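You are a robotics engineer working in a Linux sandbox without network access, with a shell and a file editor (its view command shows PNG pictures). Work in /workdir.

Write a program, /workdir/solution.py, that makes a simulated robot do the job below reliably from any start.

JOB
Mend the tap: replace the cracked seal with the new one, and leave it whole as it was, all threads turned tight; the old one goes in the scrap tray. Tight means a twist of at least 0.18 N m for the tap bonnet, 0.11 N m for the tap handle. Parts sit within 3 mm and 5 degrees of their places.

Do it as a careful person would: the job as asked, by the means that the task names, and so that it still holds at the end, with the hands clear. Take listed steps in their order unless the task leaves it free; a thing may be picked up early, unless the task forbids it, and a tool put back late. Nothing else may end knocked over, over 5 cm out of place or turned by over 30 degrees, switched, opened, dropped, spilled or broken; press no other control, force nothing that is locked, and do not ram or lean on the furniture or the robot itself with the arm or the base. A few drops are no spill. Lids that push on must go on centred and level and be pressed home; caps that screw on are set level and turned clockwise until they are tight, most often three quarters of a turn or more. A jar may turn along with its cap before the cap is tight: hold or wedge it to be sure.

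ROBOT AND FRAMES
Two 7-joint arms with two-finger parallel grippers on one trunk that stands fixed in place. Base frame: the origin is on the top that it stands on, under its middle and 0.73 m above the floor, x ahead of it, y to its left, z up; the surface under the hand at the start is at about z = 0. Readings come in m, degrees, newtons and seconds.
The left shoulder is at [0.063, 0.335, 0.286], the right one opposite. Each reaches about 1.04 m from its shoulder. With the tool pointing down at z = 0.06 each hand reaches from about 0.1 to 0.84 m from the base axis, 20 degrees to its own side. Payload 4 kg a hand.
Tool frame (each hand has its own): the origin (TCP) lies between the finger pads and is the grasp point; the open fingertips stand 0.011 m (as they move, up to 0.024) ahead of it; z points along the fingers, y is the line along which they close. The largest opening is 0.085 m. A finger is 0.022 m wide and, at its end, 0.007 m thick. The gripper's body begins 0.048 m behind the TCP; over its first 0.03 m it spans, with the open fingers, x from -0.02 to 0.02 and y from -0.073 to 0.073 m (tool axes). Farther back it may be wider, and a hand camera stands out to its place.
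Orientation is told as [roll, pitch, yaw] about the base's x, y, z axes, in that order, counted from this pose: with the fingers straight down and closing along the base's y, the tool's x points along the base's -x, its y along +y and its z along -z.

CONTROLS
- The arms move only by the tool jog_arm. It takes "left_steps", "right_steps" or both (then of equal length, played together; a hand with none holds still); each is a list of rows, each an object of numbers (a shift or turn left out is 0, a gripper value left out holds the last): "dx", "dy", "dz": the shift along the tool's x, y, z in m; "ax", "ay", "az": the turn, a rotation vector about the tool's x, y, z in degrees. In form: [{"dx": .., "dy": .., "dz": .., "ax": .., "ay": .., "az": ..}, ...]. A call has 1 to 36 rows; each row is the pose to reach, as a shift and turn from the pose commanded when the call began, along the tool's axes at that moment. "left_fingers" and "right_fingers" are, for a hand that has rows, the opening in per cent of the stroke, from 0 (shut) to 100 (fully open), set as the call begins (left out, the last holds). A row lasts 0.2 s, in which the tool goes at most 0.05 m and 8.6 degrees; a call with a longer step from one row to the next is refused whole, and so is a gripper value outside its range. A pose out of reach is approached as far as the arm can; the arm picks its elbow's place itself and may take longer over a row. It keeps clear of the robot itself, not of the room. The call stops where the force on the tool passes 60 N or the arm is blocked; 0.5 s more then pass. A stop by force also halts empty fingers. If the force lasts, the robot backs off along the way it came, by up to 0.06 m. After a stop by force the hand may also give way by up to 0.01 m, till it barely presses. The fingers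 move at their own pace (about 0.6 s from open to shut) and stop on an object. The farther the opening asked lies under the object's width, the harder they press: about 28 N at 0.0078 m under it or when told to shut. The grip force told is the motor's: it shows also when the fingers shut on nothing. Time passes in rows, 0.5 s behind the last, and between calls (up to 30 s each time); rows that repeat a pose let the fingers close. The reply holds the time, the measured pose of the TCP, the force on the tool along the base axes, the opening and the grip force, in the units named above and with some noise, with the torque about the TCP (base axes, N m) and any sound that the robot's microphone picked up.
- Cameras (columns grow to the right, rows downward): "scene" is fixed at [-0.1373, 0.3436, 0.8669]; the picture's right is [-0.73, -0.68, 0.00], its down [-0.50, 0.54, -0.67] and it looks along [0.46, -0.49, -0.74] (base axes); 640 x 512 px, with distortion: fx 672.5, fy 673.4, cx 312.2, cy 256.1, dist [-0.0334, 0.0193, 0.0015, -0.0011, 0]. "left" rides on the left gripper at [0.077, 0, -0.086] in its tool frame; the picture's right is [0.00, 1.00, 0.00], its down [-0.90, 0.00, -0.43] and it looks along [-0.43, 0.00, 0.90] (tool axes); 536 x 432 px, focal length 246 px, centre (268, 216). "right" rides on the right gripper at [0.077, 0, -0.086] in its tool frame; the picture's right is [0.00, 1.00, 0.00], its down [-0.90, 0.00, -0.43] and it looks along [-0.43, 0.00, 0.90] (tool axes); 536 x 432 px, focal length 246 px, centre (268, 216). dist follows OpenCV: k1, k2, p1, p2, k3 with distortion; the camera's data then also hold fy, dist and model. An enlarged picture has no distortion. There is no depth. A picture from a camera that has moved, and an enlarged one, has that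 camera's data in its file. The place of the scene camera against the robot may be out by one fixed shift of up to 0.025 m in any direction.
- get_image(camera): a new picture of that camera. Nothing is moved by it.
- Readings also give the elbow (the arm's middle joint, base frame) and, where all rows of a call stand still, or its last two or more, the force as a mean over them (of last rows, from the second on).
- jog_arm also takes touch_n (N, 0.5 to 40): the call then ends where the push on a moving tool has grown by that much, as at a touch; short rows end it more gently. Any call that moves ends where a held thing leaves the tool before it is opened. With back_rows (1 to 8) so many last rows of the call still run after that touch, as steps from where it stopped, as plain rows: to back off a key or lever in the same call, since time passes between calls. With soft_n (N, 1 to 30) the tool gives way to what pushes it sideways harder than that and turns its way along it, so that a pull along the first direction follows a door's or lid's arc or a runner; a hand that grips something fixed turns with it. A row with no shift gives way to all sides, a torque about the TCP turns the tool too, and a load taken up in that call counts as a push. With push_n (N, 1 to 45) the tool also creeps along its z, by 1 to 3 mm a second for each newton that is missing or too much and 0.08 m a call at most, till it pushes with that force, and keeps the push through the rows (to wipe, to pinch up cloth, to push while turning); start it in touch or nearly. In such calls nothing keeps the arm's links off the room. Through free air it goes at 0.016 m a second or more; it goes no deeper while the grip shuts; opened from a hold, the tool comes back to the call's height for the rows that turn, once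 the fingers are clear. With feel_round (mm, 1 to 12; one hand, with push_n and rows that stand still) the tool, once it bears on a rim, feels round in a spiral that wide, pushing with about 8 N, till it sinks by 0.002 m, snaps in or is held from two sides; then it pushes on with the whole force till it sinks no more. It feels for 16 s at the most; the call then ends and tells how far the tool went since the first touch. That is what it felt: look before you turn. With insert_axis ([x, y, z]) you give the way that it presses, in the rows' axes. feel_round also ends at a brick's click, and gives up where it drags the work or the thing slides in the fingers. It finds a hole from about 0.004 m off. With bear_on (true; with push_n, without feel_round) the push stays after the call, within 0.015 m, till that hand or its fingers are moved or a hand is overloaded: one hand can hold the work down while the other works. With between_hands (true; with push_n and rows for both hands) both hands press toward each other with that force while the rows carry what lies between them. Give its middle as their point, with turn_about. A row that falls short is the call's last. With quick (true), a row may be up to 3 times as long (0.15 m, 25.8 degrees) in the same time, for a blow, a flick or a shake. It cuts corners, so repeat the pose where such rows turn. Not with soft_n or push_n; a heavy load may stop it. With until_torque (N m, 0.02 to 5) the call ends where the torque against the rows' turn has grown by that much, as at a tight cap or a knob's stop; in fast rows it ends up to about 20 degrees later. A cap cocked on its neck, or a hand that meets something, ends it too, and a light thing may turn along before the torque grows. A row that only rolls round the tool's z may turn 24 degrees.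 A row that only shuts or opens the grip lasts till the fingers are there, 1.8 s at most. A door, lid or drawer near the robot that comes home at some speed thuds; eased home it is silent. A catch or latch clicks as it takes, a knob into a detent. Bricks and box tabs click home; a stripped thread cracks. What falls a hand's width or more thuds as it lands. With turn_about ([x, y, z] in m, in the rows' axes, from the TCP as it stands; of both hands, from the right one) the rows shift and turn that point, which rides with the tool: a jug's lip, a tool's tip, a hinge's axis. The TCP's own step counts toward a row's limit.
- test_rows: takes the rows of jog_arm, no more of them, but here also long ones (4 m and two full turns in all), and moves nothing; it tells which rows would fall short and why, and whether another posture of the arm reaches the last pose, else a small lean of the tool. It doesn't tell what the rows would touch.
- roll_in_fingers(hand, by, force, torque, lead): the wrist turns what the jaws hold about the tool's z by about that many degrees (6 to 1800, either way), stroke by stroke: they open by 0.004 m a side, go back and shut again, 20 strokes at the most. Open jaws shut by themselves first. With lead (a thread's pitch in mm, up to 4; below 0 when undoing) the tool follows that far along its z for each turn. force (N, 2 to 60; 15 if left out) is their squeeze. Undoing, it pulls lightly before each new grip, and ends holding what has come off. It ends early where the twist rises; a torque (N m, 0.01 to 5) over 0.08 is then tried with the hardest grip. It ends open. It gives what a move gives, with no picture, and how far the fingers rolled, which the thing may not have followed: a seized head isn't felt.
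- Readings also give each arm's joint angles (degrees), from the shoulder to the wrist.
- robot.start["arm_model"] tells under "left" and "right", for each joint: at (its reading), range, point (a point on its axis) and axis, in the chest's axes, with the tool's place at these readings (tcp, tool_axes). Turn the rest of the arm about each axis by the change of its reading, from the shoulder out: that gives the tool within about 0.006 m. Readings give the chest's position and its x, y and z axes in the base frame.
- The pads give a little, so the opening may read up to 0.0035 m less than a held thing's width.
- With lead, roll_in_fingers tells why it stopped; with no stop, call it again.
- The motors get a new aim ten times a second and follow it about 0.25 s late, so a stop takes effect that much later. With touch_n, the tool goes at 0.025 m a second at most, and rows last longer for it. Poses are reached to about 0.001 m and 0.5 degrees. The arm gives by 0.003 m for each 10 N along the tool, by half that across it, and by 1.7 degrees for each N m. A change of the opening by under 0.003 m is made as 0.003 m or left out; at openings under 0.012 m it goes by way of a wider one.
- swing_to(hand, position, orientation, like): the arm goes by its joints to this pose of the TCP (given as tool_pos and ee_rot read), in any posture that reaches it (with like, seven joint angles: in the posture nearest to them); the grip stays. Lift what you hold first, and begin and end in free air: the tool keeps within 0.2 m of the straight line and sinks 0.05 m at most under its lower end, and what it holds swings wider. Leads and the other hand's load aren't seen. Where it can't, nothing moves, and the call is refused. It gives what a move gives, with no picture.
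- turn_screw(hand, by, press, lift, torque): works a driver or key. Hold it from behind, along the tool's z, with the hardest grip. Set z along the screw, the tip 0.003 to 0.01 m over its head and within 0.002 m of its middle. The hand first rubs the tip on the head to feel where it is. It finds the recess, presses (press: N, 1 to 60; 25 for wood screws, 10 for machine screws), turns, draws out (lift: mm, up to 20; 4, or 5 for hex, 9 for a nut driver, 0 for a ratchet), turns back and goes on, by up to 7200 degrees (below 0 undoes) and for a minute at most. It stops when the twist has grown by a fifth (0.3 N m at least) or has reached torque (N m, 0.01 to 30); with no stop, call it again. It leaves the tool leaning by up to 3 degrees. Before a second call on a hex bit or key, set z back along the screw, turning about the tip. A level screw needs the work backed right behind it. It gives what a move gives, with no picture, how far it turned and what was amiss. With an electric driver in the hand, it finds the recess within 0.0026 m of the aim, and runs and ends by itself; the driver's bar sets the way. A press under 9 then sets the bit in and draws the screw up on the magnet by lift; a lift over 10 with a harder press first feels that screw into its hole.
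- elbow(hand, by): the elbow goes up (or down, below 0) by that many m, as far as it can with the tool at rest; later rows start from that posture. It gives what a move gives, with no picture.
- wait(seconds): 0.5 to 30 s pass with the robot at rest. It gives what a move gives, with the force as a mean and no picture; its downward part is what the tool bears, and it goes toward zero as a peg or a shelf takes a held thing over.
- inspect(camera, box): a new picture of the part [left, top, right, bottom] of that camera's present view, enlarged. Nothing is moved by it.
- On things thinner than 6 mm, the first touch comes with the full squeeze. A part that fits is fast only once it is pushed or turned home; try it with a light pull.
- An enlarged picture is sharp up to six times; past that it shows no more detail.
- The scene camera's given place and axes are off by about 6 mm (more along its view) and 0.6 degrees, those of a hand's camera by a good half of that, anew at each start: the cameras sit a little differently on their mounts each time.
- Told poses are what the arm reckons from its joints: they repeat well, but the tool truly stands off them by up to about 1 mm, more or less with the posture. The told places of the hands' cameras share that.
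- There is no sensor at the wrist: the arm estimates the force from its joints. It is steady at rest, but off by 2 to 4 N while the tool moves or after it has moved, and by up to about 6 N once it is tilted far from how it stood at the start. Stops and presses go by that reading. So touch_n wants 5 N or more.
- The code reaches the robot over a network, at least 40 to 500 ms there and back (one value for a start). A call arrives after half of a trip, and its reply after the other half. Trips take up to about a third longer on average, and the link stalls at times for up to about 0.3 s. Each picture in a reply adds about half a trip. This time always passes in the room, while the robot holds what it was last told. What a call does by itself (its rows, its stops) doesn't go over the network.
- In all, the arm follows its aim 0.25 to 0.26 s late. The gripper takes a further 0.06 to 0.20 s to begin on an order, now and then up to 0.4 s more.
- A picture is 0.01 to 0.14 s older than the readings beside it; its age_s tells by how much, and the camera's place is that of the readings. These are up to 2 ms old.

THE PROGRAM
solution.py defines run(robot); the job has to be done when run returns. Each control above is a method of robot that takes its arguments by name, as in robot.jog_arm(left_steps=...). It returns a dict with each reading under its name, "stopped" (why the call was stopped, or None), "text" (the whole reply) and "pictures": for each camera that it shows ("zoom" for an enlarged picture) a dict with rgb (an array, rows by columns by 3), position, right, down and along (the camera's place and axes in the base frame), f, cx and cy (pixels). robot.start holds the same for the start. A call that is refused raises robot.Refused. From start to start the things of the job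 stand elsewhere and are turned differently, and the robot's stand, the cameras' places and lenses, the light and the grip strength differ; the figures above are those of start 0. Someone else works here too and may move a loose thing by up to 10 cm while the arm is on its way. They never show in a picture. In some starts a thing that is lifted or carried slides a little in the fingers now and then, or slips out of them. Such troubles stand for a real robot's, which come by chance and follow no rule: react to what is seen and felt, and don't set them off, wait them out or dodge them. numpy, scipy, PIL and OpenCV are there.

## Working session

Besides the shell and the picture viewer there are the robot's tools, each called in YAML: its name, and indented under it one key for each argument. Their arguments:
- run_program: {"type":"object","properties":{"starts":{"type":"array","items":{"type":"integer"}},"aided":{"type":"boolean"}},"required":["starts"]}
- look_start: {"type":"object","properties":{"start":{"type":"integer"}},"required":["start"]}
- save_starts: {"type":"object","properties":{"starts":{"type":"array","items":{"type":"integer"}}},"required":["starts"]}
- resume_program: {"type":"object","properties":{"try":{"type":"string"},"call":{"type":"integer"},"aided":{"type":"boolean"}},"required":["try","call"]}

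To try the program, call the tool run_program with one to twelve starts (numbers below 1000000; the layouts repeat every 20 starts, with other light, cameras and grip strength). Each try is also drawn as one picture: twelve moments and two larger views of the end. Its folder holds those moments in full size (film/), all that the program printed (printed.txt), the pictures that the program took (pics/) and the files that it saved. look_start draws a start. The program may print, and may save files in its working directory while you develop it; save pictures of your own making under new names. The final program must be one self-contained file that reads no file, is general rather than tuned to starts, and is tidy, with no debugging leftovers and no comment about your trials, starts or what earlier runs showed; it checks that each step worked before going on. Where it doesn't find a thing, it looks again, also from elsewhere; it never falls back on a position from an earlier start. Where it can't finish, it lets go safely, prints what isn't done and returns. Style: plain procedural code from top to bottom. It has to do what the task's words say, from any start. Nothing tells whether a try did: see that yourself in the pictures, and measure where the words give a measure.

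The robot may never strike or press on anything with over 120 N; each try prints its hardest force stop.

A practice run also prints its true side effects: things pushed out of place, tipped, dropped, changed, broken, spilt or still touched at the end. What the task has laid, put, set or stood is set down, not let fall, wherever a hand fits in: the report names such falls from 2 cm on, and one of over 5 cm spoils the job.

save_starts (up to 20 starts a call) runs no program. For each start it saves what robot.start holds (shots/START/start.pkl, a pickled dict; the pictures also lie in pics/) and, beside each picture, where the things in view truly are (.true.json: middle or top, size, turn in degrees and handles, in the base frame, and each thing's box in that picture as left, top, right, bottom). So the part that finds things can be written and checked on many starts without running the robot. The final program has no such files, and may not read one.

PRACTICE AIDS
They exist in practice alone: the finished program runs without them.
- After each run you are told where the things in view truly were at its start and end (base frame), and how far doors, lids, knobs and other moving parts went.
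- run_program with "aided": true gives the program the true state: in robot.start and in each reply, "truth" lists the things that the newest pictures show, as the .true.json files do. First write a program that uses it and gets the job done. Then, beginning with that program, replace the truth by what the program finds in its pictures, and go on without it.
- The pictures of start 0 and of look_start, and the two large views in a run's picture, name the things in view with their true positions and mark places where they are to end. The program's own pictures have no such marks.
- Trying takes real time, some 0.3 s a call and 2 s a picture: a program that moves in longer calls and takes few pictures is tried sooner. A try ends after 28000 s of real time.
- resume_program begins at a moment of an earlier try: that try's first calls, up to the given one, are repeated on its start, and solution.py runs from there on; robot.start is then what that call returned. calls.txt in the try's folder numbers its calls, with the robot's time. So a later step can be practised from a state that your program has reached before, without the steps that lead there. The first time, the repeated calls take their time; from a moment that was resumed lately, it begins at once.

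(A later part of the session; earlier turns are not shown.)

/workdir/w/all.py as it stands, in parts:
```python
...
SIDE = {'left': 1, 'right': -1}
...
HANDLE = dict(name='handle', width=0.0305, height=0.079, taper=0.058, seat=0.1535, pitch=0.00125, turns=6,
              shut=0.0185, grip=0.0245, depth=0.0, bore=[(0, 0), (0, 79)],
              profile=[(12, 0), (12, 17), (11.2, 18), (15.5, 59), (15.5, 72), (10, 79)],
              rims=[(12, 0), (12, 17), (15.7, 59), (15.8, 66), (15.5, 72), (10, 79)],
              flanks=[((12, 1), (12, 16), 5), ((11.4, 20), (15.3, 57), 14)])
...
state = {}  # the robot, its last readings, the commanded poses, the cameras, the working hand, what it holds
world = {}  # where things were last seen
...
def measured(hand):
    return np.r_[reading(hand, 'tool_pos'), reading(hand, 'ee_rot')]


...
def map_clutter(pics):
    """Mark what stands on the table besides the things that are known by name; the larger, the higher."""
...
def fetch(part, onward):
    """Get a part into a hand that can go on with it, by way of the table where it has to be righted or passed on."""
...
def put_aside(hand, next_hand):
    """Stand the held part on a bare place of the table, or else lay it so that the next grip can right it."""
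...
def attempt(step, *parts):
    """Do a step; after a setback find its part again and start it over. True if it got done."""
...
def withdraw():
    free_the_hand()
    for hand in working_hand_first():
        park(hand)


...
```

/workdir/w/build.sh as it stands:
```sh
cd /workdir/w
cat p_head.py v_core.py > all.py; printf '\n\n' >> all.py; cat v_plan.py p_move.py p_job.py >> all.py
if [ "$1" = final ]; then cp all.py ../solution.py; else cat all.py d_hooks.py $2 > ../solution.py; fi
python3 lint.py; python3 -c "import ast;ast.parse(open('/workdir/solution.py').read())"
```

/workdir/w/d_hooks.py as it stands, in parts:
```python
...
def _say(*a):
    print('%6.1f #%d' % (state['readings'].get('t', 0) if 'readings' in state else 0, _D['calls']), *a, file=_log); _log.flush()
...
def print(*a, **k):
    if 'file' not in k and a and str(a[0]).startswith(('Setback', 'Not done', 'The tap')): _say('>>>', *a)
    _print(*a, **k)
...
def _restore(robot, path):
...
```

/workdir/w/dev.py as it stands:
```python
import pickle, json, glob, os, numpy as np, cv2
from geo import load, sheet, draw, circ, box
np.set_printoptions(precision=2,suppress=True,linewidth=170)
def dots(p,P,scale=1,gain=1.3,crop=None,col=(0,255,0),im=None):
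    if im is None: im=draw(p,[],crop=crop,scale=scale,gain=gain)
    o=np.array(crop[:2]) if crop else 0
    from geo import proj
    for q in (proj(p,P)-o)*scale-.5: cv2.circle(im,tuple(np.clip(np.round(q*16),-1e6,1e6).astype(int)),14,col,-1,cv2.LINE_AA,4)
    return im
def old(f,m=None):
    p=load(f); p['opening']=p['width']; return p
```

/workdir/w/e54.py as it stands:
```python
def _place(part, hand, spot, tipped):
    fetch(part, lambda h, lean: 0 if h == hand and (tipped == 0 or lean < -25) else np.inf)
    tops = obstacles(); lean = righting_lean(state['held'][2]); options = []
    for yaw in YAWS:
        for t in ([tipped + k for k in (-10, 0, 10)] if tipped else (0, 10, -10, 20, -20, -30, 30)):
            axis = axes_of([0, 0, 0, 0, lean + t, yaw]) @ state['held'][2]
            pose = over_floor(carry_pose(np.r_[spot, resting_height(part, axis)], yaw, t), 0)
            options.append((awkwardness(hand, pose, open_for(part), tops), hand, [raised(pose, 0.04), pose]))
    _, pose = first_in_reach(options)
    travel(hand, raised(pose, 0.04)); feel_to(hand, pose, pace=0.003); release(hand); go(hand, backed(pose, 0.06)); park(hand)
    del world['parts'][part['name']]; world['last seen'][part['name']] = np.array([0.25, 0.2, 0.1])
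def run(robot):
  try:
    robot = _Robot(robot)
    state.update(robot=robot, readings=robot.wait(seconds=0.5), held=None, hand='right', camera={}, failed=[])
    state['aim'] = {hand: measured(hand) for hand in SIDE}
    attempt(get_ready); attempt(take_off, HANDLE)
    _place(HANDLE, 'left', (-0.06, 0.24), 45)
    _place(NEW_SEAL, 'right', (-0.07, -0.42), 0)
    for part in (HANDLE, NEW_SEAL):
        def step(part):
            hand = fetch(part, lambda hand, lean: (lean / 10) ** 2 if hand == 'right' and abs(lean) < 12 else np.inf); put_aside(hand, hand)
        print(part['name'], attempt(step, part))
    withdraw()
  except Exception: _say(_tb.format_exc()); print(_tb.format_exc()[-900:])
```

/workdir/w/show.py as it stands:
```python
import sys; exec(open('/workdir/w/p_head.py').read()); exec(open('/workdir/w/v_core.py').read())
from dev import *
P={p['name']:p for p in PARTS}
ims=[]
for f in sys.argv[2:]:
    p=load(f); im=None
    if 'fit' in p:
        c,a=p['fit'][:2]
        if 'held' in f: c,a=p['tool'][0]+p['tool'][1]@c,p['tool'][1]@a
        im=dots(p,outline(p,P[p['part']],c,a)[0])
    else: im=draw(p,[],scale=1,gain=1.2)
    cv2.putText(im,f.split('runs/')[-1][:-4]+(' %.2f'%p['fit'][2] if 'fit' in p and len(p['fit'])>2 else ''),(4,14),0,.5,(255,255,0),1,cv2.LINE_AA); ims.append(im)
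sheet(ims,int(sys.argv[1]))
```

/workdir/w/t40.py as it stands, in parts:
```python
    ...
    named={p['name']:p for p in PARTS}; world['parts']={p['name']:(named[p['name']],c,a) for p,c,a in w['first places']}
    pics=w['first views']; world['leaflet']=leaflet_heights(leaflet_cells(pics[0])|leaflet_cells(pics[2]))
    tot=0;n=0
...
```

View /workdir/w/m.png

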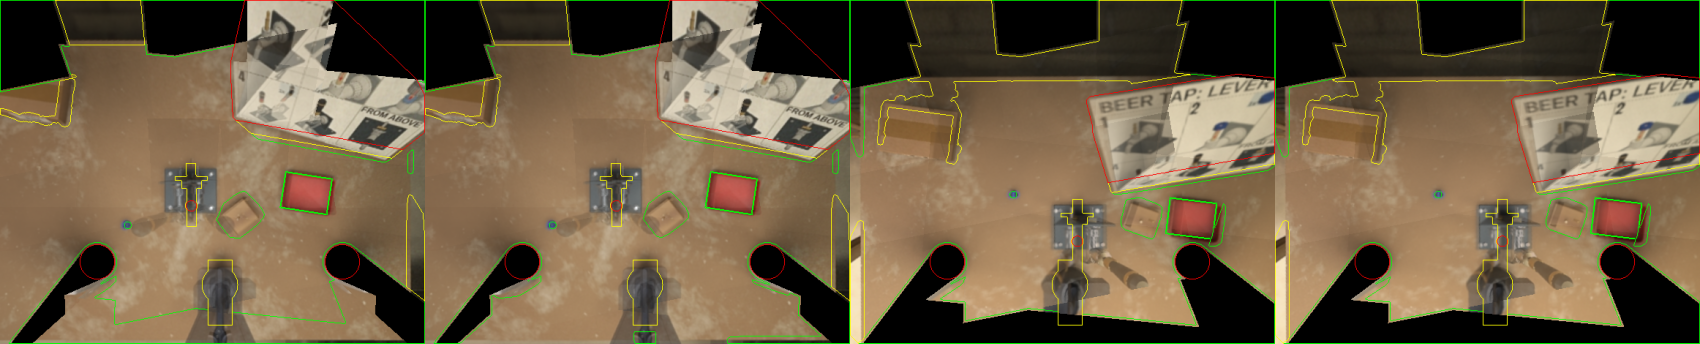

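```bash
cd /workdir/w; sed -n '199,206p' ../runs/054_start119/log.txt | cut -c1-120; cat > e55.py <<'E'
exec(open('/workdir/w/e54.py').read().split('def run(')[0])
def _resume(robot, path):
    _restore(robot, path); state['readings'] = state['robot'].wait(seconds=0.5); state['aim'] = {k: measured(k) for k in SIDE}
def run(robot):
  try:
    _resume(robot, '/workdir/runs/054_start119/ck_38.pkl'); map_clutter(world['first views']); state['hand'] = 'left'
    del world['parts']['handle']; world['last seen']['handle'] = np.array([0.25, 0.2, 0.1])
    def step(part):
        hand = fetch(part, lambda hand, lean: (lean / 10) ** 2 if hand == 'right' and abs(lean) < 12 else np.inf); put_aside(hand, hand)
    print('handle', attempt(step, HANDLE))
    withdraw()
  except Exception: _say(_tb.format_exc()); print(_tb.format_exc()[-900:])
E
python3 - <<'E'
s=open('/workdir/w/e55.py').read().replace("exec(open('/workdir/w/e54.py').read().split('def run(')[0])\n", open('/workdir/w/e54.py').read().split('def run(')[0]); open('/workdir/w/e55.py','w').write(s)
E
sh build.sh x e55.py
```

```text
 310.0 #151   jog l travel 2 [-60.1, 220.2, 86.4] [-0.1, 20.3, -90.2] F [2.7, 0.0, -1.1] Tz 0.29 w 30.4 37.4 el 0.64  
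 311.0 #152   jog l feel_to 14 [-59.5, 219.5, 47.3] [0.0, 20.5, -90.2] F [1.9, 0.9, 2.5] Tz 0.27 w 30.4 37.4 el 0.62  
 314.4 #153   jog l set_finge 1 [-60.2, 220.0, 46.2] [0.0, 20.5, -90.0] F [3.1, 0.4, -1.1] Tz 0.35 w 44.1 0.0 el 0.62  
 315.4 #154   jog l _place 3 [-60.4, 198.4, 102.9] [0.0, 20.5, -90.0] F [1.2, 0.3, -1.3] Tz -0.12 w 44.1 0.1 el 0.65  
 316.6 #155   jog l travel 18 [239.0, 228.1, 284.3] [-0.1, 5.0, 18.9] F [0.4, -0.2, -1.7] Tz 0.1 w 44.1 0.1 el 0.7  
 320.9 #156   jog l travel 13 [279.1, 550.0, 421.2] [-0.2, -0.1, 100.3] F [2.8, 2.0, -0.2] Tz 0.06 w 44.1 0.1 el 0.71  
 324.0 #156 pick_up ['new seal']
 324.0 #157 plan right [166.0, 253.0, 28.0] [0.0, -10.0, -150.0] cost 1.2
undefined set() unused {None} long [] lines 1570
```

resume_program:
  try: "054_start119"
  call: 155

```text
start 119: the program ran to its end; ended at 571 s after 144 calls; force stops 0; side effects: none; picture: runs/055_start119/film.png
truly, at the start (base frame, m): new seal middle [0.168, 0.253, 0.006], turned 86.0 degrees; tap bonnet middle [0.22, 0.08, 0.089], turned -90.0 degrees; tap handle middle [0.22, 0.08, 0.154], turned -90.0 degrees; drip scrap top [0.252, -0.236, 0.004], turned -99.0 degrees; leaflet middle [0.494, -0.272, 0.133], turned -106.0 degrees; scrap tray middle [0.252, -0.236, 0.013], turned -99.0 degrees; handle rest middle [0.192, -0.054, 0.017], turned -52.0 degrees
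truly, at the end (base frame, m): new seal middle [0.168, 0.253, 0.006], turned 86.0 degrees; tap bonnet middle [0.22, 0.08, 0.089], turned -90.0 degrees; tap handle middle [0.256, 0.233, 0.04], turned -19.0 degrees; drip scrap top [0.252, -0.236, 0.004], turned -99.0 degrees
399 stopped in row 8 (left hand): the held thing left the tool; the commanded pose is now the measured o []
Setback: the handle has slipped out of the fingers.
handle True
```

```bash
cd /workdir/w; grep "plan\|Setb\|STEP\|peaks\|test\|identify\|held\|swing\|elbow" ../runs/055_start119/log.txt | cut -c1-150 | head -50
```

```text
 321.9 #39 STEP ['handle']
 347.1 #53 peaks [([-52.0, 272.0], 0.28), ([-52.0, 216.0], 0.27), ([-64.0, 244.0], 0.2), ([-82.0, 220.0], 0.06)]
 347.1 #53 identify ['handle']
 353.2 #55 plan left [-107.0, 272.0, 118.0] [0.0, -25.0, 0.0] cost 5.8
 359.5 #58 plan left [-79.0, 224.0, 118.0] [0.0, -25.0, 60.0] cost 4.2
 369.7 #61 plan left [-52.0, 217.0, 118.0] [0.0, -25.0, 90.0] cost 5.1
 380.1 #66   test left hand would fall short: row 4, 5, 6 (row 4: the arm would meet the robot's body; short by 0.0 m and 11.0 degrees; no clear pos
 380.1 #67 plan left [-56.0, 221.0, 29.0] [0.0, -20.0, 86.6] cost 65.7
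 396.7 #76   jog l feel_to 8 [-57.8, 206.3, 66.9] [0.1, -20.0, 86.1] F [1.9, 0.6, -0.9] Tz 0.23 w 17.9 0.1 el 0.57 stopped in row 8 (left hand): the h
 399.1 #76 >>> Setback: the handle has slipped out of the fingers.
 428.8 #91 peaks [([-58.0, 210.0], 0.53), ([-56.0, 266.0], 0.48), ([-70.0, 238.0], 0.37), ([-88.0, 212.0], 0.09)]
 428.8 #91 identify ['handle']
 428.8 #92 plan right [-3.0, 210.0, 118.0] [0.0, 25.0, 0.0] cost 4.6
 434.6 #95 plan right [-5.0, 196.0, 118.0] [0.0, 25.0, -15.0] cost 5.4
 442.1 #98 plan right [-5.0, 196.0, 118.0] [0.0, 25.0, -15.0] cost 6.9
 461.6 #102   test left hand would fall short: row 6 (row 6: joint 4 at its end (1 is at the shoulder); short by 0.116 m and 200.0 degrees; another p
 461.6 #103   test left hand would fall short: row 6, 7, 8, 9 (row 6: joint 4 at its end (1 is at the shoulder); short by 0.118 m and 202.0 degrees; 
 461.6 #104   test left hand would fall short: row 6, 7, 8, 9 (row 6: joint 4 at its end (1 is at the shoulder); short by 0.122 m and 208.0 degrees; 
 461.6 #105   test left hand would fall short: row 9 (row 9: joint 4 at its end (1 is at the shoulder); short by 0.033 m and 0.0 degrees; no clear po
 461.6 #106 plan left [-65.0, 212.0, 29.0] [0.0, -20.0, 85.3] cost 133.0
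 477.4 #116 held handle match 0.82 [-18.2, -0.6, 20.5] [53.0, -0.7] was [-18.6, -0.0, 20.6] [53.0, 0.1] err None 077_held_handle
 477.4 #116 peaks [([404.0, 138.0], 0.32), ([412.0, 40.0], 0.31), ([418.0, 90.0], 0.31), ([396.0, 188.0], 0.3), ([332.0, -64.0], 0.27), ([458.0, 60.0]
 477.4 #117 plan left [395.0, 23.0, 28.0] [0.0, -22.4, 45.0] cost 29.1
 486.4 #119 held handle match 0.93 [-16.7, -0.5, 24.2] [48.8, 0.0] was [-18.2, 0.0, 20.5] [53.0, -0.7] err None 078_held_handle
 488.5 #121 held handle match 0.89 [-16.3, -0.2, 24.3] [48.7, -0.0] was [-16.7, 0.0, 24.2] [48.8, 0.0] err None 079_held_handle
 495.8 #127 plan left [397.0, 24.0, 28.0] [0.0, -35.0, 45.1] cost 24.8
 510.5 #140 held handle match 0.83 [-13.1, -0.4, 25.3] [45.3, -1.2] was [-12.5, 0.0, 25.0] [45.2, -0.3] err None 083_held_handle
 510.5 #140 peaks [([404.0, 138.0], 0.32), ([412.0, 40.0], 0.31), ([418.0, 90.0], 0.31), ([396.0, 188.0], 0.3), ([332.0, -64.0], 0.27), ([458.0, 60.0]
 510.5 #141 plan left [410.0, 148.0, 66.0] [0.0, 52.2, 60.0] cost 6.0
 517.0 #146    elbow left [0.37, 0.41, 0.56] [410.0, 148.2, 106.1] [-12.8, 49.4, -14.0, 100.9, -35.6, 66.4, 145.8] 
 520.3 #148 held handle match 0.87 [-12.1, 0.1, 24.3] [45.4, -1.5] was [-13.1, 0.0, 25.3] [45.3, -1.2] err None 084_held_handle
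 521.5 #150 held handle match 0.88 [-12.2, 0.1, 24.1] [45.4, -1.6] was [-12.1, 0.0, 24.3] [45.4, -1.5] err None 085_held_handle
 538.1 #162 plan right [403.0, 137.0, 64.0] [0.0, 0.0, 0.0] cost 0.0
 552.7 #172 held handle match 0.79 [-0.5, -0.1, 25.9] [0.1, 0.4] was [-0.2, -0.0, 25.1] [0.3, 0.4] err None 089_held_handle
 552.7 #172 peaks [([254.0, 232.0], 0.35), ([304.0, 234.0], 0.33), ([404.0, 138.0], 0.32), ([412.0, 40.0], 0.31), ([418.0, 90.0], 0.31), ([396.0, 188.
 552.7 #173 plan right [254.0, 232.0, 65.0] [0.0, 0.1, 0.0] cost 0.0
 555.4 #175 held handle match 0.85 [-0.8, 0.1, 26.0] [0.0, 0.5] was [-0.5, 0.0, 25.9] [0.1, 0.4] err None 090_held_handle
```

```bash
cd /workdir/w; sh build.sh
```

```text
undefined set() unused {None} long [] lines 1570
```

run_program:
  starts: [162,168,139,120,121,123,124,125,126,127,129,130]

```text
start 162: the program ran to its end; ended at 729 s after 401 calls; force stops 0; side effects: none; picture: runs/056_start162/film.png
truly, at the start (base frame, m): new seal middle [0.249, 0.154, 0.006], turned -32.0 degrees; tap bonnet middle [0.12, -0.02, 0.089], turned -90.0 degrees; tap handle middle [0.12, -0.02, 0.154], turned -90.0 degrees; drip scrap top [0.18, -0.334, 0.004], turned -97.0 degrees; leaflet middle [0.383, -0.314, 0.133], turned -81.0 degrees; scrap tray middle [0.18, -0.334, 0.013], turned -97.0 degrees; handle rest middle [0.182, -0.191, 0.017], turned -110.0 degrees
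truly, at the end (base frame, m): tap bonnet middle [0.12, -0.02, 0.089], turned 123.0 degrees; tap handle middle [0.12, -0.02, 0.154], turned -84.0 degrees; cracked seal middle [0.18, -0.329, 0.01], turned 60.0 degrees; drip scrap top [0.18, -0.334, 0.004], turned -97.0 degrees; leaflet middle [0.383, -0.314, 0.133], turned -81.0 degrees; tap spares carton middle [0.41, 0.4, 0.028], turned -98.0 degrees
The tap is mended.

start 168: the program ran to its end; ended at 826 s after 374 calls; force stops 0; side effects: none; picture: runs/056_start168/film.png
truly, at the start (base frame, m): new seal middle [0.065, 0.219, 0.006], turned -16.0 degrees; tap bonnet middle [0.17, 0.03, 0.089], turned -90.0 degrees; tap handle middle [0.17, 0.03, 0.154], turned -90.0 degrees; drip scrap top [0.077, -0.181, 0.004], turned -119.0 degrees; handle rest middle [0.227, -0.122, 0.017], turned -75.0 degrees; leaflet middle [0.419, -0.318, 0.133], turned -99.0 degrees
truly, at the end (base frame, m): new seal middle [0.17, 0.03, 0.091], turned -62.0 degrees; tap bonnet middle [0.17, 0.03, 0.089], turned -22.0 degrees; tap handle middle [0.17, 0.03, 0.154], turned 35.0 degrees; cracked seal middle [0.081, -0.18, 0.01], turned -90.0 degrees; drip scrap top [0.077, -0.181, 0.004], turned -119.0 degrees; leaflet middle [0.419, -0.318, 0.133], turned -99.0 degrees; tap spares carton middle [0.46, 0.45, 0.028], turned -98.0 degrees
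Setback: the bonnet is not where it should be.
652 stopped in row 2 (right hand): it sank and bears again, or is held from two sides; the commanded pos ['the right tool went since the first touch: [0.0, 0.0, 0.0]']
The tap is mended.

start 139: the program ran to its end; ended at 953 s after 439 calls; force stops 0; side effects: none; picture: runs/056_start139/film.png
truly, at the start (base frame, m): new seal middle [0.168, 0.253, 0.006], turned 86.0 degrees; tap bonnet middle [0.22, 0.08, 0.089], turned -90.0 degrees; tap handle middle [0.22, 0.08, 0.154], turned -90.0 degrees; drip scrap top [0.252, -0.236, 0.004], turned -99.0 degrees; leaflet middle [0.494, -0.272, 0.133], turned -106.0 degrees; handle rest middle [0.192, -0.054, 0.017], turned -52.0 degrees; scrap tray middle [0.252, -0.236, 0.013], turned -99.0 degrees
truly, at the end (base frame, m): new seal middle [0.22, 0.08, 0.091], turned 44.0 degrees; tap bonnet middle [0.22, 0.08, 0.089], turned -116.0 degrees; tap handle middle [0.22, 0.08, 0.154], turned -76.0 degrees; cracked seal middle [0.255, -0.235, 0.01], turned -90.0 degrees; drip scrap top [0.252, -0.236, 0.004], turned -99.0 degrees
Setback: the new seal is not where it should be.
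The tap is mended.

start 120: the program ran to its end; ended at 649 s after 338 calls; force stops 0; side effects: none; picture: runs/056_start120/film.png
truly, at the start (base frame, m): new seal middle [0.259, 0.038, 0.006], turned -177.0 degrees; tap bonnet middle [0.32, 0.13, 0.089], turned -90.0 degrees; tap handle middle [0.32, 0.13, 0.154], turned -90.0 degrees; drip scrap top [0.244, -0.181, 0.004], turned -76.0 degrees; leaflet middle [0.535, -0.191, 0.133], turned -84.0 degrees; handle rest middle [0.338, -0.011, 0.017], turned -69.0 degrees; scrap tray middle [0.244, -0.181, 0.013], turned -76.0 degrees
truly, at the end (base frame, m): tap bonnet middle [0.32, 0.13, 0.089], turned -103.0 degrees; tap handle middle [0.32, 0.13, 0.154], turned 32.0 degrees; cracked seal middle [0.247, -0.18, 0.01], turned -105.0 degrees; drip scrap top [0.244, -0.181, 0.004], turned -76.0 degrees
The tap is mended.

start 121: the program ran to its end; ended at 817 s after 363 calls; force stops 0; side effects: none; picture: runs/056_start121/film.png
truly, at the start (base frame, m): new seal middle [0.312, 0.233, 0.006], turned -60.0 degrees; tap bonnet middle [0.27, 0.13, 0.089], turned -90.0 degrees; tap handle middle [0.27, 0.13, 0.154], turned -90.0 degrees; drip scrap top [0.258, -0.204, 0.004], turned -56.0 degrees; leaflet middle [0.533, -0.205, 0.133], turned -101.0 degrees; handle rest middle [0.189, 0.014, 0.017], turned -71.0 degrees; scrap tray middle [0.258, -0.204, 0.013], turned -56.0 degrees; tap spares carton middle [0.56, 0.55, 0.028], turned -98.0 degrees
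truly, at the end (base frame, m): tap bonnet middle [0.27, 0.13, 0.089], turned -106.0 degrees; tap handle middle [0.27, 0.13, 0.154], turned -79.0 degrees; cracked seal middle [0.26, -0.201, 0.01], turned -90.0 degrees; drip scrap top [0.258, -0.204, 0.004], turned -56.0 degrees
The tap is mended.

start 123: the program ran to its end; ended at 665 s after 351 calls; force stops 0; side effects: none; picture: runs/056_start123/film.png
truly, at the start (base frame, m): new seal middle [0.355, 0.266, 0.006], turned 22.0 degrees; tap bonnet middle [0.32, 0.13, 0.089], turned -90.0 degrees; tap handle middle [0.32, 0.13, 0.154], turned -90.0 degrees; drip scrap top [0.354, -0.185, 0.004], turned -91.0 degrees; leaflet middle [0.536, -0.224, 0.133], turned -95.0 degrees; handle rest middle [0.329, -0.018, 0.017], turned -101.0 degrees; tap spares carton middle [0.61, 0.55, 0.028], turned -98.0 degrees; scrap tray middle [0.354, -0.185, 0.013], turned -91.0 degrees
truly, at the end (base frame, m): tap bonnet middle [0.32, 0.13, 0.089], turned -102.0 degrees; tap handle middle [0.32, 0.13, 0.154], turned -82.0 degrees; cracked seal middle [0.356, -0.184, 0.01], turned -120.0 degrees; drip scrap top [0.354, -0.184, 0.004], turned -91.0 degrees
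The tap is mended.

start 124: the program ran to its end; ended at 773 s after 379 calls; force stops 0; side effects: none; picture: runs/056_start124/film.png
truly, at the start (base frame, m): new seal middle [0.178, 0.309, 0.006], turned 58.0 degrees; tap bonnet middle [0.27, 0.08, 0.089], turned -90.0 degrees; tap handle middle [0.27, 0.08, 0.154], turned -90.0 degrees; drip scrap top [0.234, -0.219, 0.004], turned -86.0 degrees; leaflet middle [0.503, -0.262, 0.133], turned -99.0 degrees; handle rest middle [0.248, -0.087, 0.017], turned -94.0 degrees; scrap tray middle [0.234, -0.219, 0.013], turned -86.0 degrees
truly, at the end (base frame, m): new seal middle [0.27, 0.08, 0.091], turned -162.0 degrees; tap bonnet middle [0.27, 0.08, 0.089], turned -124.0 degrees; tap handle middle [0.27, 0.08, 0.154], turned -84.0 degrees; cracked seal middle [0.236, -0.22, 0.01], turned -105.0 degrees; drip scrap top [0.234, -0.219, 0.004], turned -86.0 degrees
Setback: the bonnet is not where it should be.
The tap is mended.

start 125: the program ran to its end; ended at 706 s after 371 calls; force stops 0; side effects: none; picture: runs/056_start125/film.png
truly, at the start (base frame, m): new seal middle [0.314, 0.225, 0.006], turned 98.0 degrees; tap bonnet middle [0.27, 0.03, 0.089], turned -90.0 degrees; tap handle middle [0.27, 0.03, 0.154], turned -90.0 degrees; drip scrap top [0.27, -0.26, 0.004], turned -102.0 degrees; leaflet middle [0.504, -0.353, 0.133], turned -94.0 degrees; scrap tray middle [0.27, -0.26, 0.013], turned -102.0 degrees; handle rest middle [0.177, -0.115, 0.017], turned -101.0 degrees
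truly, at the end (base frame, m): tap bonnet middle [0.27, 0.03, 0.089], turned 0.0 degrees; tap handle middle [0.27, 0.03, 0.154], turned -73.0 degrees; cracked seal middle [0.271, -0.257, 0.01], turned -123.0 degrees; drip scrap top [0.27, -0.26, 0.004], turned -102.0 degrees; leaflet middle [0.504, -0.353, 0.133], turned -94.0 degrees
333 stopped in row 5 (left hand): the held thing left the tool; the commanded pose is now the measured o []
Setback: the cracked seal has slipped out of the fingers.
The tap is mended.

start 126: the program ran to its end; ended at 788 s after 390 calls; force stops 0; side effects: none; picture: runs/056_start126/film.png
truly, at the start (base frame, m): new seal middle [0.256, 0.282, 0.006], turned 162.0 degrees; tap bonnet middle [0.32, 0.08, 0.089], turned -90.0 degrees; tap handle middle [0.32, 0.08, 0.154], turned -90.0 degrees; drip scrap top [0.28, -0.257, 0.004], turned -82.0 degrees; leaflet middle [0.588, -0.209, 0.133], turned -91.0 degrees; handle rest middle [0.21, -0.053, 0.017], turned -53.0 degrees; scrap tray middle [0.28, -0.257, 0.013], turned -82.0 degrees
truly, at the end (base frame, m): new seal middle [0.32, 0.081, 0.091], turned -136.0 degrees; tap bonnet middle [0.32, 0.08, 0.089], turned 13.0 degrees; tap handle middle [0.32, 0.08, 0.154], turned -86.0 degrees; cracked seal middle [0.282, -0.256, 0.01], turned -105.0 degrees; drip scrap top [0.28, -0.257, 0.004], turned -82.0 degrees
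Setback: the bonnet is not where it should be.
The tap is mended.

start 127: the program ran to its end; ended at 1683 s after 757 calls; force stops 0; side effects: none; picture: runs/056_start127/film.png
truly, at the start (base frame, m): new seal middle [0.19, 0.024, 0.006], turned 90.0 degrees; tap bonnet middle [0.22, 0.13, 0.089], turned -90.0 degrees; tap handle middle [0.22, 0.13, 0.154], turned -90.0 degrees; drip scrap top [0.242, -0.185, 0.004], turned -63.0 degrees; leaflet middle [0.5, -0.232, 0.133], turned -93.0 degrees; handle rest middle [0.3, -0.019, 0.017], turned -110.0 degrees
truly, at the end (base frame, m): tap bonnet middle [0.22, 0.13, 0.089], turned -107.0 degrees; tap handle middle [0.22, 0.13, 0.154], turned 5.0 degrees; cracked seal middle [0.245, -0.184, 0.01], turned -90.0 degrees; drip scrap top [0.242, -0.185, 0.004], turned -63.0 degrees
220 stopped in row 7 (right hand): the held thing left the tool; the commanded pose is now the measured  ['heard: thud']
Setback: the handle has slipped out of the fingers.
Setback: the fingers do not get round the handle.
Setback: the fingers do not get round the handle.
Setback: the fingers do not get round the handle.
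Setback: the fingers do not get round the handle.
Setback: the fingers do not get round the handle.
Setback: the fingers do not get round the handle.
Setback: the fingers do not get round the handle.
The tap is mended.

start 129: the program ran to its end; ended at 817 s after 365 calls; force stops 0; side effects: none; picture: runs/056_start129/film.png
truly, at the start (base frame, m): new seal middle [0.047, 0.095, 0.006], turned 36.0 degrees; tap bonnet middle [0.17, 0.08, 0.089], turned -90.0 degrees; tap handle middle [0.17, 0.08, 0.154], turned -90.0 degrees; drip scrap top [0.19, -0.242, 0.004], turned -66.0 degrees; leaflet middle [0.409, -0.267, 0.133], turned -88.0 degrees; handle rest middle [0.234, -0.048, 0.017], turned -92.0 degrees; scrap tray middle [0.19, -0.242, 0.013], turned -66.0 degrees
truly, at the end (base frame, m): tap bonnet middle [0.17, 0.08, 0.089], turned 50.0 degrees; tap handle middle [0.17, 0.08, 0.154], turned -86.0 degrees; cracked seal middle [0.189, -0.243, 0.01], turned -120.0 degrees; drip scrap top [0.19, -0.242, 0.004], turned -66.0 degrees
The tap is mended.

start 130: the program ran to its end; ended at 726 s after 385 calls; force stops 0; side effects: none; picture: runs/056_start130/film.png
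truly, at the start (base frame, m): new seal middle [0.353, 0.29, 0.006], turned -47.0 degrees; tap bonnet middle [0.27, 0.03, 0.089], turned -90.0 degrees; tap handle middle [0.27, 0.03, 0.154], turned -90.0 degrees; drip scrap top [0.282, -0.272, 0.004], turned -61.0 degrees; leaflet middle [0.502, -0.308, 0.133], turned -90.0 degrees; handle rest middle [0.243, -0.113, 0.017], turned -91.0 degrees; scrap tray middle [0.282, -0.272, 0.013], turned -61.0 degrees
truly, at the end (base frame, m): new seal middle [0.27, 0.03, 0.091], turned -46.0 degrees; tap bonnet middle [0.27, 0.03, 0.089], turned 30.0 degrees; tap handle middle [0.27, 0.03, 0.154], turned -75.0 degrees; cracked seal middle [0.284, -0.272, 0.01], turned -90.0 degrees; drip scrap top [0.282, -0.272, 0.004], turned -61.0 degrees
380 stopped in row 8 (right hand): the held thing left the tool; the commanded pose is now the measured  []
Setback: the bonnet has slipped out of the fingers.
The tap is mended.
```

```bash
cd /workdir/runs; grep -n "plan\|Setb\|STEP\|test\|drag\|see handle match 0.[5-9]\|feel_to\|held" 056_start127/log.txt | cut -c1-185 | awk '/slipped/{f=1} f' | grep -v "see handle.*moved \[-\?0\.[0-9], -\?0\.[0-9]" | head -75
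```

```text
104: 220.1 #97 >>> Setback: the handle has slipped out of the fingers.
106: 220.1 #98   jog r feel_to 9 [415.3, 91.4, 250.2] [0.1, 0.0, 0.4] F [0.6, -2.5, -2.1] Tz -0.08 w 18.3 0.2 el 0.57  
125: 255.1 #114 plan left [367.0, 32.0, 118.0] [0.0, -25.0, 0.0] cost 3.8
128: 260.7 #116 see handle match 0.66 [406.9, 1.5, 14.3] [-0.44, -0.9, 0.05] moved [-15.1, -30.5, -0.1] err None 023_see_handle
131: 260.7 #117 plan left [436.0, 85.0, 118.0] [0.0, 25.0, 75.0] cost 5.1
137: 273.2 #120 plan left [395.0, 80.0, 118.0] [0.0, 25.0, 120.0] cost 4.6
142: 283.4 #122 see handle match 0.57 [410.2, 2.7, 10.7] [-0.45, -0.89, 0.12] moved [-0.7, -1.4, -3.7] err None 033_see_handle
144: 283.4 #122 see handle match 0.65 [406.1, -1.3, 14.3] [-0.44, -0.89, 0.06] moved [-0.9, -2.8, -0.0] err None 035_see_handle
145: 283.4 #122 see handle match 0.72 [407.1, -1.6, 14.3] [-0.44, -0.9, 0.06] moved [0.2, -3.1, 0.0] err None 036_see_handle
146: 283.4 #122 see handle match 0.57 [407.0, 1.7, 14.3] [-0.46, -0.89, 0.06] moved [-2.8, -2.8, -0.1] err None 037_see_handle
152: 283.4 #122 see handle match 0.61 [406.9, 1.7, 14.3] [-0.45, -0.89, 0.06] moved [-4.0, -2.4, -0.1] err None 043_see_handle
153: 283.4 #122 see handle match 0.52 [409.8, 4.5, 14.3] [-0.46, -0.89, 0.06] moved [-1.1, 0.4, -0.0] err None 044_see_handle
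155: 283.4 #122 STEP ['bonnet']
158: 294.7 #124 plan right [220.0, 130.0, 106.0] [0.0, 0.0, 30.0] cost 4.4
160: 300.1 #126   jog r feel_to 13 [220.1, 130.5, 105.6] [0.2, 0.1, -89.8] F [0.8, -0.7, -2.6] Tz -0.01 w 46.7 0.0 el 0.55  
187: 374.1 #153   jog r feel_to 11 [220.1, 130.5, 167.3] [0.1, 0.0, 30.1] F [0.0, -1.3, -2.6] Tz -0.11 w 34.8 23.7 el 0.63  
190: 377.0 #154 plan right [414.0, 170.0, 28.0] [0.0, 0.0, -30.0] cost 0.3
192: 381.9 #156 held bonnet match 0.68 [-0.0, 0.7, 17.1] [-0.7, -0.2] was [0.5, 0.0, 16.6] [0.0, 0.1] err None 046_held_bonnet
194: 384.0 #158   jog r feel_to 16 [414.5, 170.3, 29.2] [0.0, -0.7, -30.2] F [-0.7, -0.3, -1.9] Tz 0.0 w 34.8 23.4 el 0.48 stopped in row 16 (right hand): the force on the tool changed 
198: 390.8 #161 STEP ['cracked seal']
203: 403.2 #164 plan left [220.0, 131.0, 112.0] [0.0, 0.0, 0.0] cost 0.8
207: 409.1 #168   jog l feel_to 11 [219.7, 129.5, 112.9] [-0.1, 0.0, 0.2] F [-0.1, 0.4, 0.1] Tz 0.12 w 33.1 0.0 el 0.69  
210: 413.6 #171   jog l feel_to 1 [219.6, 129.7, 112.9] [-0.1, 0.0, 0.2] F [0.0, 0.4, 0.1] Tz 0.11 w 33.1 0.1 el 0.69  
212: 415.6 #173   jog l feel_to 11 [219.3, 129.6, 165.4] [-0.2, -0.1, -0.1] F [1.0, 1.1, 0.0] Tz 0.05 w 20.9 8.9 el 0.7  
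213: 418.5 #174 held cracked seal match 0.83 [0.3, 0.1, 19.8] [0.0, -0.1] was [0.2, 0.0, 21.2] [-0.5, -0.3] err None 050_held_cracked_seal
214: 418.5 #175 plan left [243.0, -184.0, 29.0] [0.0, 0.0, 0.0] cost 0.3
216: 425.4 #177 held cracked seal match 0.92 [0.4, 0.4, 19.8] [-0.1, -0.3] was [0.3, 0.0, 19.8] [0.0, -0.1] err None 051_held_cracked_seal
220: 426.9 #180   jog l feel_to 27 [243.7, -184.1, 30.3] [-0.2, 0.0, -0.1] F [0.9, 1.1, 3.8] Tz 0.03 w 20.9 9.8 el 0.56  
226: 435.9 #184 STEP ['new seal']
232: 448.0 #187 plan right [190.0, 24.0, 27.0] [0.0, 0.0, -30.0] cost 0.3
236: 454.9 #191   jog r feel_to 10 [190.7, 24.7, 26.6] [0.2, 0.1, -30.4] F [0.6, -1.0, -1.1] Tz -0.04 w 33.1 0.1 el 0.6  
239: 459.1 #194   jog r feel_to 1 [189.9, 25.8, 26.9] [0.3, 0.1, -29.9] F [0.9, -1.2, -2.0] Tz 0.0 w 33.1 0.0 el 0.6  
241: 461.1 #196   jog r feel_to 9 [190.0, 25.5, 67.0] [0.3, 0.1, -29.9] F [0.3, -0.8, -1.8] Tz -0.14 w 19.7 5.7 el 0.62  
242: 463.7 #197 held new seal match 0.79 [-1.4, 0.8, 22.3] [-0.0, 0.0] was [0.1, 0.0, 21.3] [-0.1, 0.4] err None 057_held_new_seal
243: 463.7 #198 plan right [218.0, 131.0, 114.0] [0.0, -0.0, 0.0] cost 0.6
245: 467.3 #200 held new seal match 0.83 [-1.5, 0.5, 21.7] [-0.1, -0.1] was [-1.4, 0.0, 22.3] [-0.0, 0.0] err None 058_held_new_seal
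247: 468.8 #202   jog r feel_to 18 [218.5, 130.5, 112.3] [0.0, 0.1, -0.2] F [0.4, -1.6, -0.8] Tz -0.07 w 20.9 8.5 el 0.57  
253: 476.5 #206 STEP ['bonnet']
254: 476.5 #207 plan right [219.0, 131.0, 106.0] [0.0, 0.0, 30.0] cost 4.4
257: 476.5 #208 plan right [415.0, 170.0, 28.0] [0.0, 0.0, -30.0] cost 0.3
261: 483.1 #212   jog r feel_to 11 [414.9, 169.8, 27.9] [0.0, -0.3, -30.0] F [-0.3, -1.9, -0.4] Tz 0.0 w 47.6 0.2 el 0.47  
264: 487.7 #215   jog r feel_to 1 [414.9, 169.9, 27.9] [0.0, -0.3, -30.1] F [-0.4, -1.9, -0.4] Tz 0.04 w 47.6 0.1 el 0.47  
266: 490.0 #217   jog r feel_to 9 [415.5, 169.7, 68.0] [0.2, 0.0, -30.0] F [0.3, -1.1, -2.3] Tz -0.13 w 34.8 23.4 el 0.49  
267: 492.5 #218 held bonnet match 0.71 [0.6, 0.6, 16.1] [-0.7, 0.4] was [-0.3, -0.0, 16.5] [-0.4, 0.4] err None 062_held_bonnet
268: 492.5 #219 plan right [220.0, 131.0, 110.0] [0.0, -0.7, 30.0] cost 2.1
270: 497.5 #221 held bonnet match 0.73 [1.2, 0.3, 17.0] [-1.0, 0.5] was [0.6, 0.0, 16.1] [-0.7, 0.4] err None 063_held_bonnet
272: 499.0 #223 held bonnet match 0.75 [0.9, 0.7, 16.3] [-0.9, 0.6] was [1.2, 0.0, 17.0] [-1.0, 0.5] err None 064_held_bonnet
274: 500.6 #225   jog r feel_to 21 [220.3, 130.7, 110.0] [0.1, -0.8, 30.0] F [0.7, -1.3, -0.3] Tz -0.06 w 34.8 23.9 el 0.56 stopped in row 21 (right hand): the force on the tool changed
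395: 695.8 #343 STEP ['handle']
396: 695.8 #344 plan right [220.0, 131.0, 178.0] [0.0, 0.0, 20.0] cost 0.7
399: 695.8 #344 drag_clear ['handle']
401: 695.8 #345 plan right [402.0, 12.0, 56.0] [0.0, -20.0, -60.0] cost 5.9
403: 701.1 #347   jog r feel_to 18 [402.8, 10.2, 53.8] [0.0, -19.9, -60.1] F [2.1, -0.3, -1.2] Tz -0.24 w 0.0 18.8 el 0.47  
404: 705.4 #348   jog r drag_clea 12 [400.7, 41.1, 38.1] [0.0, -20.1, -60.1] F [1.5, -0.7, -0.7] Tz -0.24 w 0.0 19.0 el 0.46  
405: 708.6 #348 >>> Setback: the fingers do not get round the handle.
408: 709.7 #350   jog r feel_to 12 [389.9, 59.1, 94.9] [0.1, -20.0, -60.1] F [1.5, 0.0, -0.6] Tz -0.3 w 12.8 0.1 el 0.48  
427: 745.7 #366 plan left [375.0, 24.0, 118.0] [0.0, -25.0, 0.0] cost 4.0
430: 751.5 #368 see handle match 0.68 [414.8, 6.3, 14.3] [-0.57, -0.82, 0.06] moved [-15.2, -17.7, -0.0] err None 073_see_handle
432: 751.5 #368 see handle match 0.67 [413.7, 6.7, 15.7] [-0.57, -0.82, 0.06] moved [-1.0, 0.4, 1.4] err None 075_see_handle
433: 751.5 #369 plan left [375.0, 24.0, 118.0] [0.0, -25.0, 0.0] cost 5.5
436: 758.8 #371 see handle match 0.72 [414.8, 6.2, 14.4] [-0.57, -0.82, 0.06] moved [-15.2, -17.8, 0.0] err None 077_see_handle
438: 758.8 #371 see handle match 0.72 [413.6, 6.7, 15.9] [-0.57, -0.82, 0.05] moved [-1.2, 0.5, 1.5] err None 079_see_handle
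439: 758.8 #372 plan left [403.0, 72.0, 118.0] [0.0, 25.0, 120.0] cost 4.9
442: 772.1 #374 see handle match 0.67 [415.7, 2.8, 14.4] [-0.56, -0.82, 0.06] moved [-14.3, -21.2, 0.0] err None 081_see_handle
447: 772.1 #374 see handle match 0.68 [415.7, 2.8, 14.4] [-0.56, -0.83, 0.06] moved [0.9, -3.4, 0.0] err None 086_see_handle
450: 772.1 #374 see handle match 0.67 [415.7, 2.8, 14.4] [-0.56, -0.83, 0.06] moved [0.9, -3.4, 0.0] err None 089_see_handle
455: 783.2 #376 plan right [220.0, 131.0, 178.0] [0.0, 0.0, 20.0] cost 0.7
458: 783.2 #376 drag_clear ['handle']
460: 783.2 #377 plan right [412.0, 18.0, 56.0] [0.0, -20.0, -75.0] cost 5.0
462: 791.6 #379   jog r feel_to 18 [412.1, 16.2, 53.1] [0.1, -20.1, -74.8] F [1.8, -0.3, -1.7] Tz -0.24 w 0.0 17.0 el 0.52  
463: 795.9 #380   jog r drag_clea 12 [405.1, 42.6, 32.0] [0.1, -20.1, -74.8] F [1.5, -1.3, -1.9] Tz -0.04 w 0.0 17.4 el 0.5  
464: 799.1 #380 >>> Setback: the fingers do not get round the handle.
467: 800.2 #382   jog r feel_to 12 [400.1, 63.1, 89.4] [0.2, -20.0, -74.8] F [1.7, -0.2, -2.2] Tz -0.37 w 12.8 0.1 el 0.52  
486: 836.8 #398 plan left [391.0, 38.0, 118.0] [0.0, -25.0, 0.0] cost 5.6
489: 843.0 #400 see handle match 0.74 [423.9, 11.8, 14.3] [-0.63, -0.77, 0.06] moved [-22.1, -26.2, -0.0] err None 100_see_handle
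```

```bash
cd /workdir/runs; grep -n -B7 -A8 "feel_for" 056_start168/log.txt | cut -c1-175
```

```text
366- 634.3 #295   jog r feel_to 8 [180.2, 183.9, 104.8] [-0.1, 0.0, -0.1] F [0.5, 0.5, -2.3] Tz -0.02 w 30.4 31.9 el 0.59  
367- 636.8 #296 held handle match 0.81 [-0.1, 0.4, 25.7] [-0.0, -0.3] was [0.4, -0.0, 25.0] [-0.1, 0.0] err None 087_held_handle
368- 636.8 #297 plan right [170.0, 30.0, 187.0] [0.0, -0.0, 30.0] cost 0.6
369- 636.8 #298   jog r travel 11 [170.1, 29.3, 203.9] [0.2, -0.1, 30.1] F [0.3, -0.8, -1.9] Tz 0.05 w 30.4 32.1 el 0.68  
370- 640.9 #299 held handle match 0.81 [0.6, 0.3, 25.6] [-0.4, -0.3] was [-0.1, 0.0, 25.7] [-0.0, -0.3] err None 088_held_handle
371- 640.9 #300   jog r bring_ove 2 [170.5, 29.8, 204.1] [0.2, -0.5, 30.1] F [0.7, 0.3, -3.1] Tz 0.04 w 30.4 32.3 el 0.68  
372- 642.7 #301   jog r feel_to 8 [170.2, 29.5, 190.8] [0.3, -0.6, 30.1] F [1.3, -0.1, -0.8] Tz -0.03 w 30.4 32.1 el 0.68 stopped in row 7 (right hand): the force on the tool 
373: 644.9 #302   jog r feel_for_ 2 [169.7, 29.6, 186.1] [0.2, -0.6, 30.2] F [-0.8, 1.6, -0.9] Tz 0.05 w 30.4 32.0 el 0.68 stopped in row 2 (right hand): it sank and bears aga
374- 651.9 #302 screw_on ['right']
375- 651.9 #303   jog r screw_on 17 [169.9, 30.0, 185.6] [0.2, -0.4, -90.1] F [1.4, 3.3, -2.7] Tz 0.04 w 30.4 31.9 el 0.66  
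376- 656.1 #304   jog r set_finge 1 [168.9, 29.2, 185.2] [0.2, -0.4, -90.1] F [0.3, 2.0, -0.7] Tz -0.03 w 44.0 0.0 el 0.66  
377- 657.4 #305   jog r screw_on 2 [169.0, 29.1, 185.2] [-0.1, 0.0, -90.1] F [0.6, -0.4, 0.3] Tz -0.02 w 44.0 0.0 el 0.66  
378- 658.6 #306   jog r stroke 8 [169.5, 29.7, 185.5] [0.1, -0.2, 30.0] F [-1.0, 0.2, -0.9] Tz -0.01 w 44.0 0.0 el 0.68  
379- 661.7 #307   jog r set_finge 1 [169.4, 29.6, 185.5] [0.1, -0.2, 29.9] F [-0.2, -0.6, -1.0] Tz -0.01 w 30.4 32.2 el 0.68  
380- 662.9 #308   jog r stroke 8 [169.6, 30.1, 185.1] [0.1, 0.3, -90.1] F [3.7, 1.4, -1.2] Tz 0.01 w 30.4 31.6 el 0.59  
381- 665.7 #309   jog r stroke 8 [169.7, 29.6, 185.1] [0.2, -0.1, 30.2] F [0.9, 1.4, -0.7] Tz -0.04 w 43.2 0.0 el 0.68  
```

```bash
cd /workdir/runs; grep -n "plan\|Setb\|drag_cl\|held\|test" 056_start127/log.txt | awk -F: '$1>400' | grep -v "plan.*118.0\]\|plan.*178.0\]\|drag_clear \[" | cut -c1-150 | head -50; cd ../w; python3 t40.py ../runs/056_start127; cp m.png m1.png; ls ../runs/056_start127/*wide* | sed -n '15,20p'; python3 show.py 2 $(ls ../runs/056_start127/*wide* | sed -n '15,16p'); python3 -c "
import cv2,numpy as np
a=cv2.imread('m1.png');b=cv2.imread('m.png');a=a[:,a.shape[1]//2:];b=cv2.resize(b,None,fx=a.shape[0]/b.shape[0],fy=a.shape[0]/b.shape[0]);cv2.imwrite('m.png',np.hstack([a,b[:a.shape[0]]]))"
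```

```text
401: 695.8 #345 plan right [402.0, 12.0, 56.0] [0.0, -20.0, -60.0] cost 5.9
404: 705.4 #348   jog r drag_clea 12 [400.7, 41.1, 38.1] [0.0, -20.1, -60.1] F [1.5, -0.7, -0.7] Tz -0.24 w 0.0 19.0 el 0.46  
405: 708.6 #348 >>> Setback: the fingers do not get round the handle.
460: 783.2 #377 plan right [412.0, 18.0, 56.0] [0.0, -20.0, -75.0] cost 5.0
463: 795.9 #380   jog r drag_clea 12 [405.1, 42.6, 32.0] [0.1, -20.1, -74.8] F [1.5, -1.3, -1.9] Tz -0.04 w 0.0 17.4 el 0.5  
464: 799.1 #380 >>> Setback: the fingers do not get round the handle.
525: 881.4 #415 plan right [418.0, 19.0, 56.0] [0.0, -20.0, -60.0] cost 6.2
528: 893.6 #418   jog r drag_clea 12 [407.2, 41.8, 29.9] [0.1, -19.9, -60.1] F [1.7, -1.5, -1.2] Tz -0.15 w 0.0 20.0 el 0.51  
529: 896.8 #418 >>> Setback: the fingers do not get round the handle.
585: 981.0 #448 plan right [430.0, 27.0, 56.0] [0.0, -20.0, -90.0] cost 4.0
588: 994.1 #451   jog r drag_clea 12 [416.1, 50.4, 30.0] [-0.2, -20.0, -89.8] F [1.8, -0.6, -1.1] Tz 0.0 w 0.0 19.1 el 0.48  
589: 997.2 #451 >>> Setback: the fingers do not get round the handle.
648:1078.4 #484 plan right [430.0, 26.0, 56.0] [0.0, -20.0, -60.0] cost 4.4
651:1091.1 #487   jog r drag_clea 12 [420.1, 50.9, 30.4] [0.0, -20.0, -59.8] F [2.1, -0.6, -1.4] Tz -0.11 w 0.0 19.5 el 0.52  
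652:1094.2 #487 >>> Setback: the fingers do not get round the handle.
717:1176.9 #520 plan right [437.0, 30.0, 56.0] [0.0, -20.0, -60.0] cost 3.9
720:1189.8 #523   jog r drag_clea 12 [427.7, 54.1, 30.7] [0.0, -20.0, -60.3] F [2.0, -1.2, -2.2] Tz -0.07 w 0.0 13.2 el 0.51  
721:1192.9 #523 >>> Setback: the fingers do not get round the handle.
782:1281.1 #558 plan right [447.0, 37.0, 56.0] [0.0, -20.0, -60.0] cost 2.4
785:1294.1 #561   jog r drag_clea 12 [440.3, 64.7, 38.2] [0.2, -20.1, -60.1] F [1.7, -0.6, -0.6] Tz -0.37 w 0.0 19.2 el 0.52  
786:1297.2 #561 >>> Setback: the fingers do not get round the handle.
857:1384.5 #599 plan left [462.0, 16.0, 25.0] [0.0, 55.0, 77.7] cost 88.0
873:1409.7 #615 held handle match 0.60 [-22.6, 0.6, -14.5] [35.7, -1.0] was [-22.6, 0.0, -14.0] [35.9, 0.2] err None 272_held_handle
876:1409.7 #616 plan left [158.0, -77.0, 24.0] [0.0, 51.4, 30.0] cost 36.5
886:1432.7 #626 held handle match 0.66 [-22.7, -0.3, -15.6] [36.8, 0.1] was [-22.6, 0.0, -14.5] [35.7, -1.0] err None 273_held_handle
888:1435.0 #628 held handle match 0.59 [-22.9, 0.2, -15.6] [36.7, 0.1] was [-22.7, 0.0, -15.6] [36.8, 0.1] err None 274_held_handle
895:1443.8 #634 plan left [160.0, -76.0, 28.0] [0.0, -35.0, 30.4] cost 23.7
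909:1463.2 #648 held handle match 0.85 [-13.2, -0.1, 26.1] [44.9, -0.4] was [-12.4, 0.0, 25.7] [45.0, -0.1] err None 278_held_handle
912:1463.2 #649 plan left [175.0, -10.0, 66.0] [0.0, 51.7, 30.0] cost 5.9
918:1472.2 #655 held handle match 0.82 [-12.1, 0.2, 25.7] [44.8, -0.5] was [-13.2, 0.0, 26.1] [44.9, -0.4] err None 279_held_handle
920:1473.7 #657 held handle match 0.80 [-12.4, 0.3, 25.5] [44.8, -0.6] was [-12.1, 0.0, 25.7] [44.8, -0.5] err None 280_held_handle
934:1493.8 #670 plan right [164.0, -16.0, 64.0] [0.0, 0.0, 0.0] cost 0.0
944:1509.2 #680 held handle match 0.83 [-0.1, 0.0, 24.4] [-0.0, 0.4] was [0.1, 0.0, 24.3] [-0.0, 0.1] err None 284_held_handle
945:1509.2 #681 plan right [219.0, 130.0, 185.0] [0.0, -0.0, 20.0] cost 0.1
947:1512.9 #683 held handle match 0.78 [0.3, 0.4, 24.5] [-0.2, 0.3] was [-0.1, 0.0, 24.4] [-0.0, 0.4] err None 285_held_handle
../runs/056_start127/018_wide_right.pkl
../runs/056_start127/019_wide_left.pkl
../runs/056_start127/020_wide_right.pkl
../runs/056_start127/021_wide_left.pkl
../runs/056_start127/052_wide_left.pkl
../runs/056_start127/054_wide_left.pkl
```

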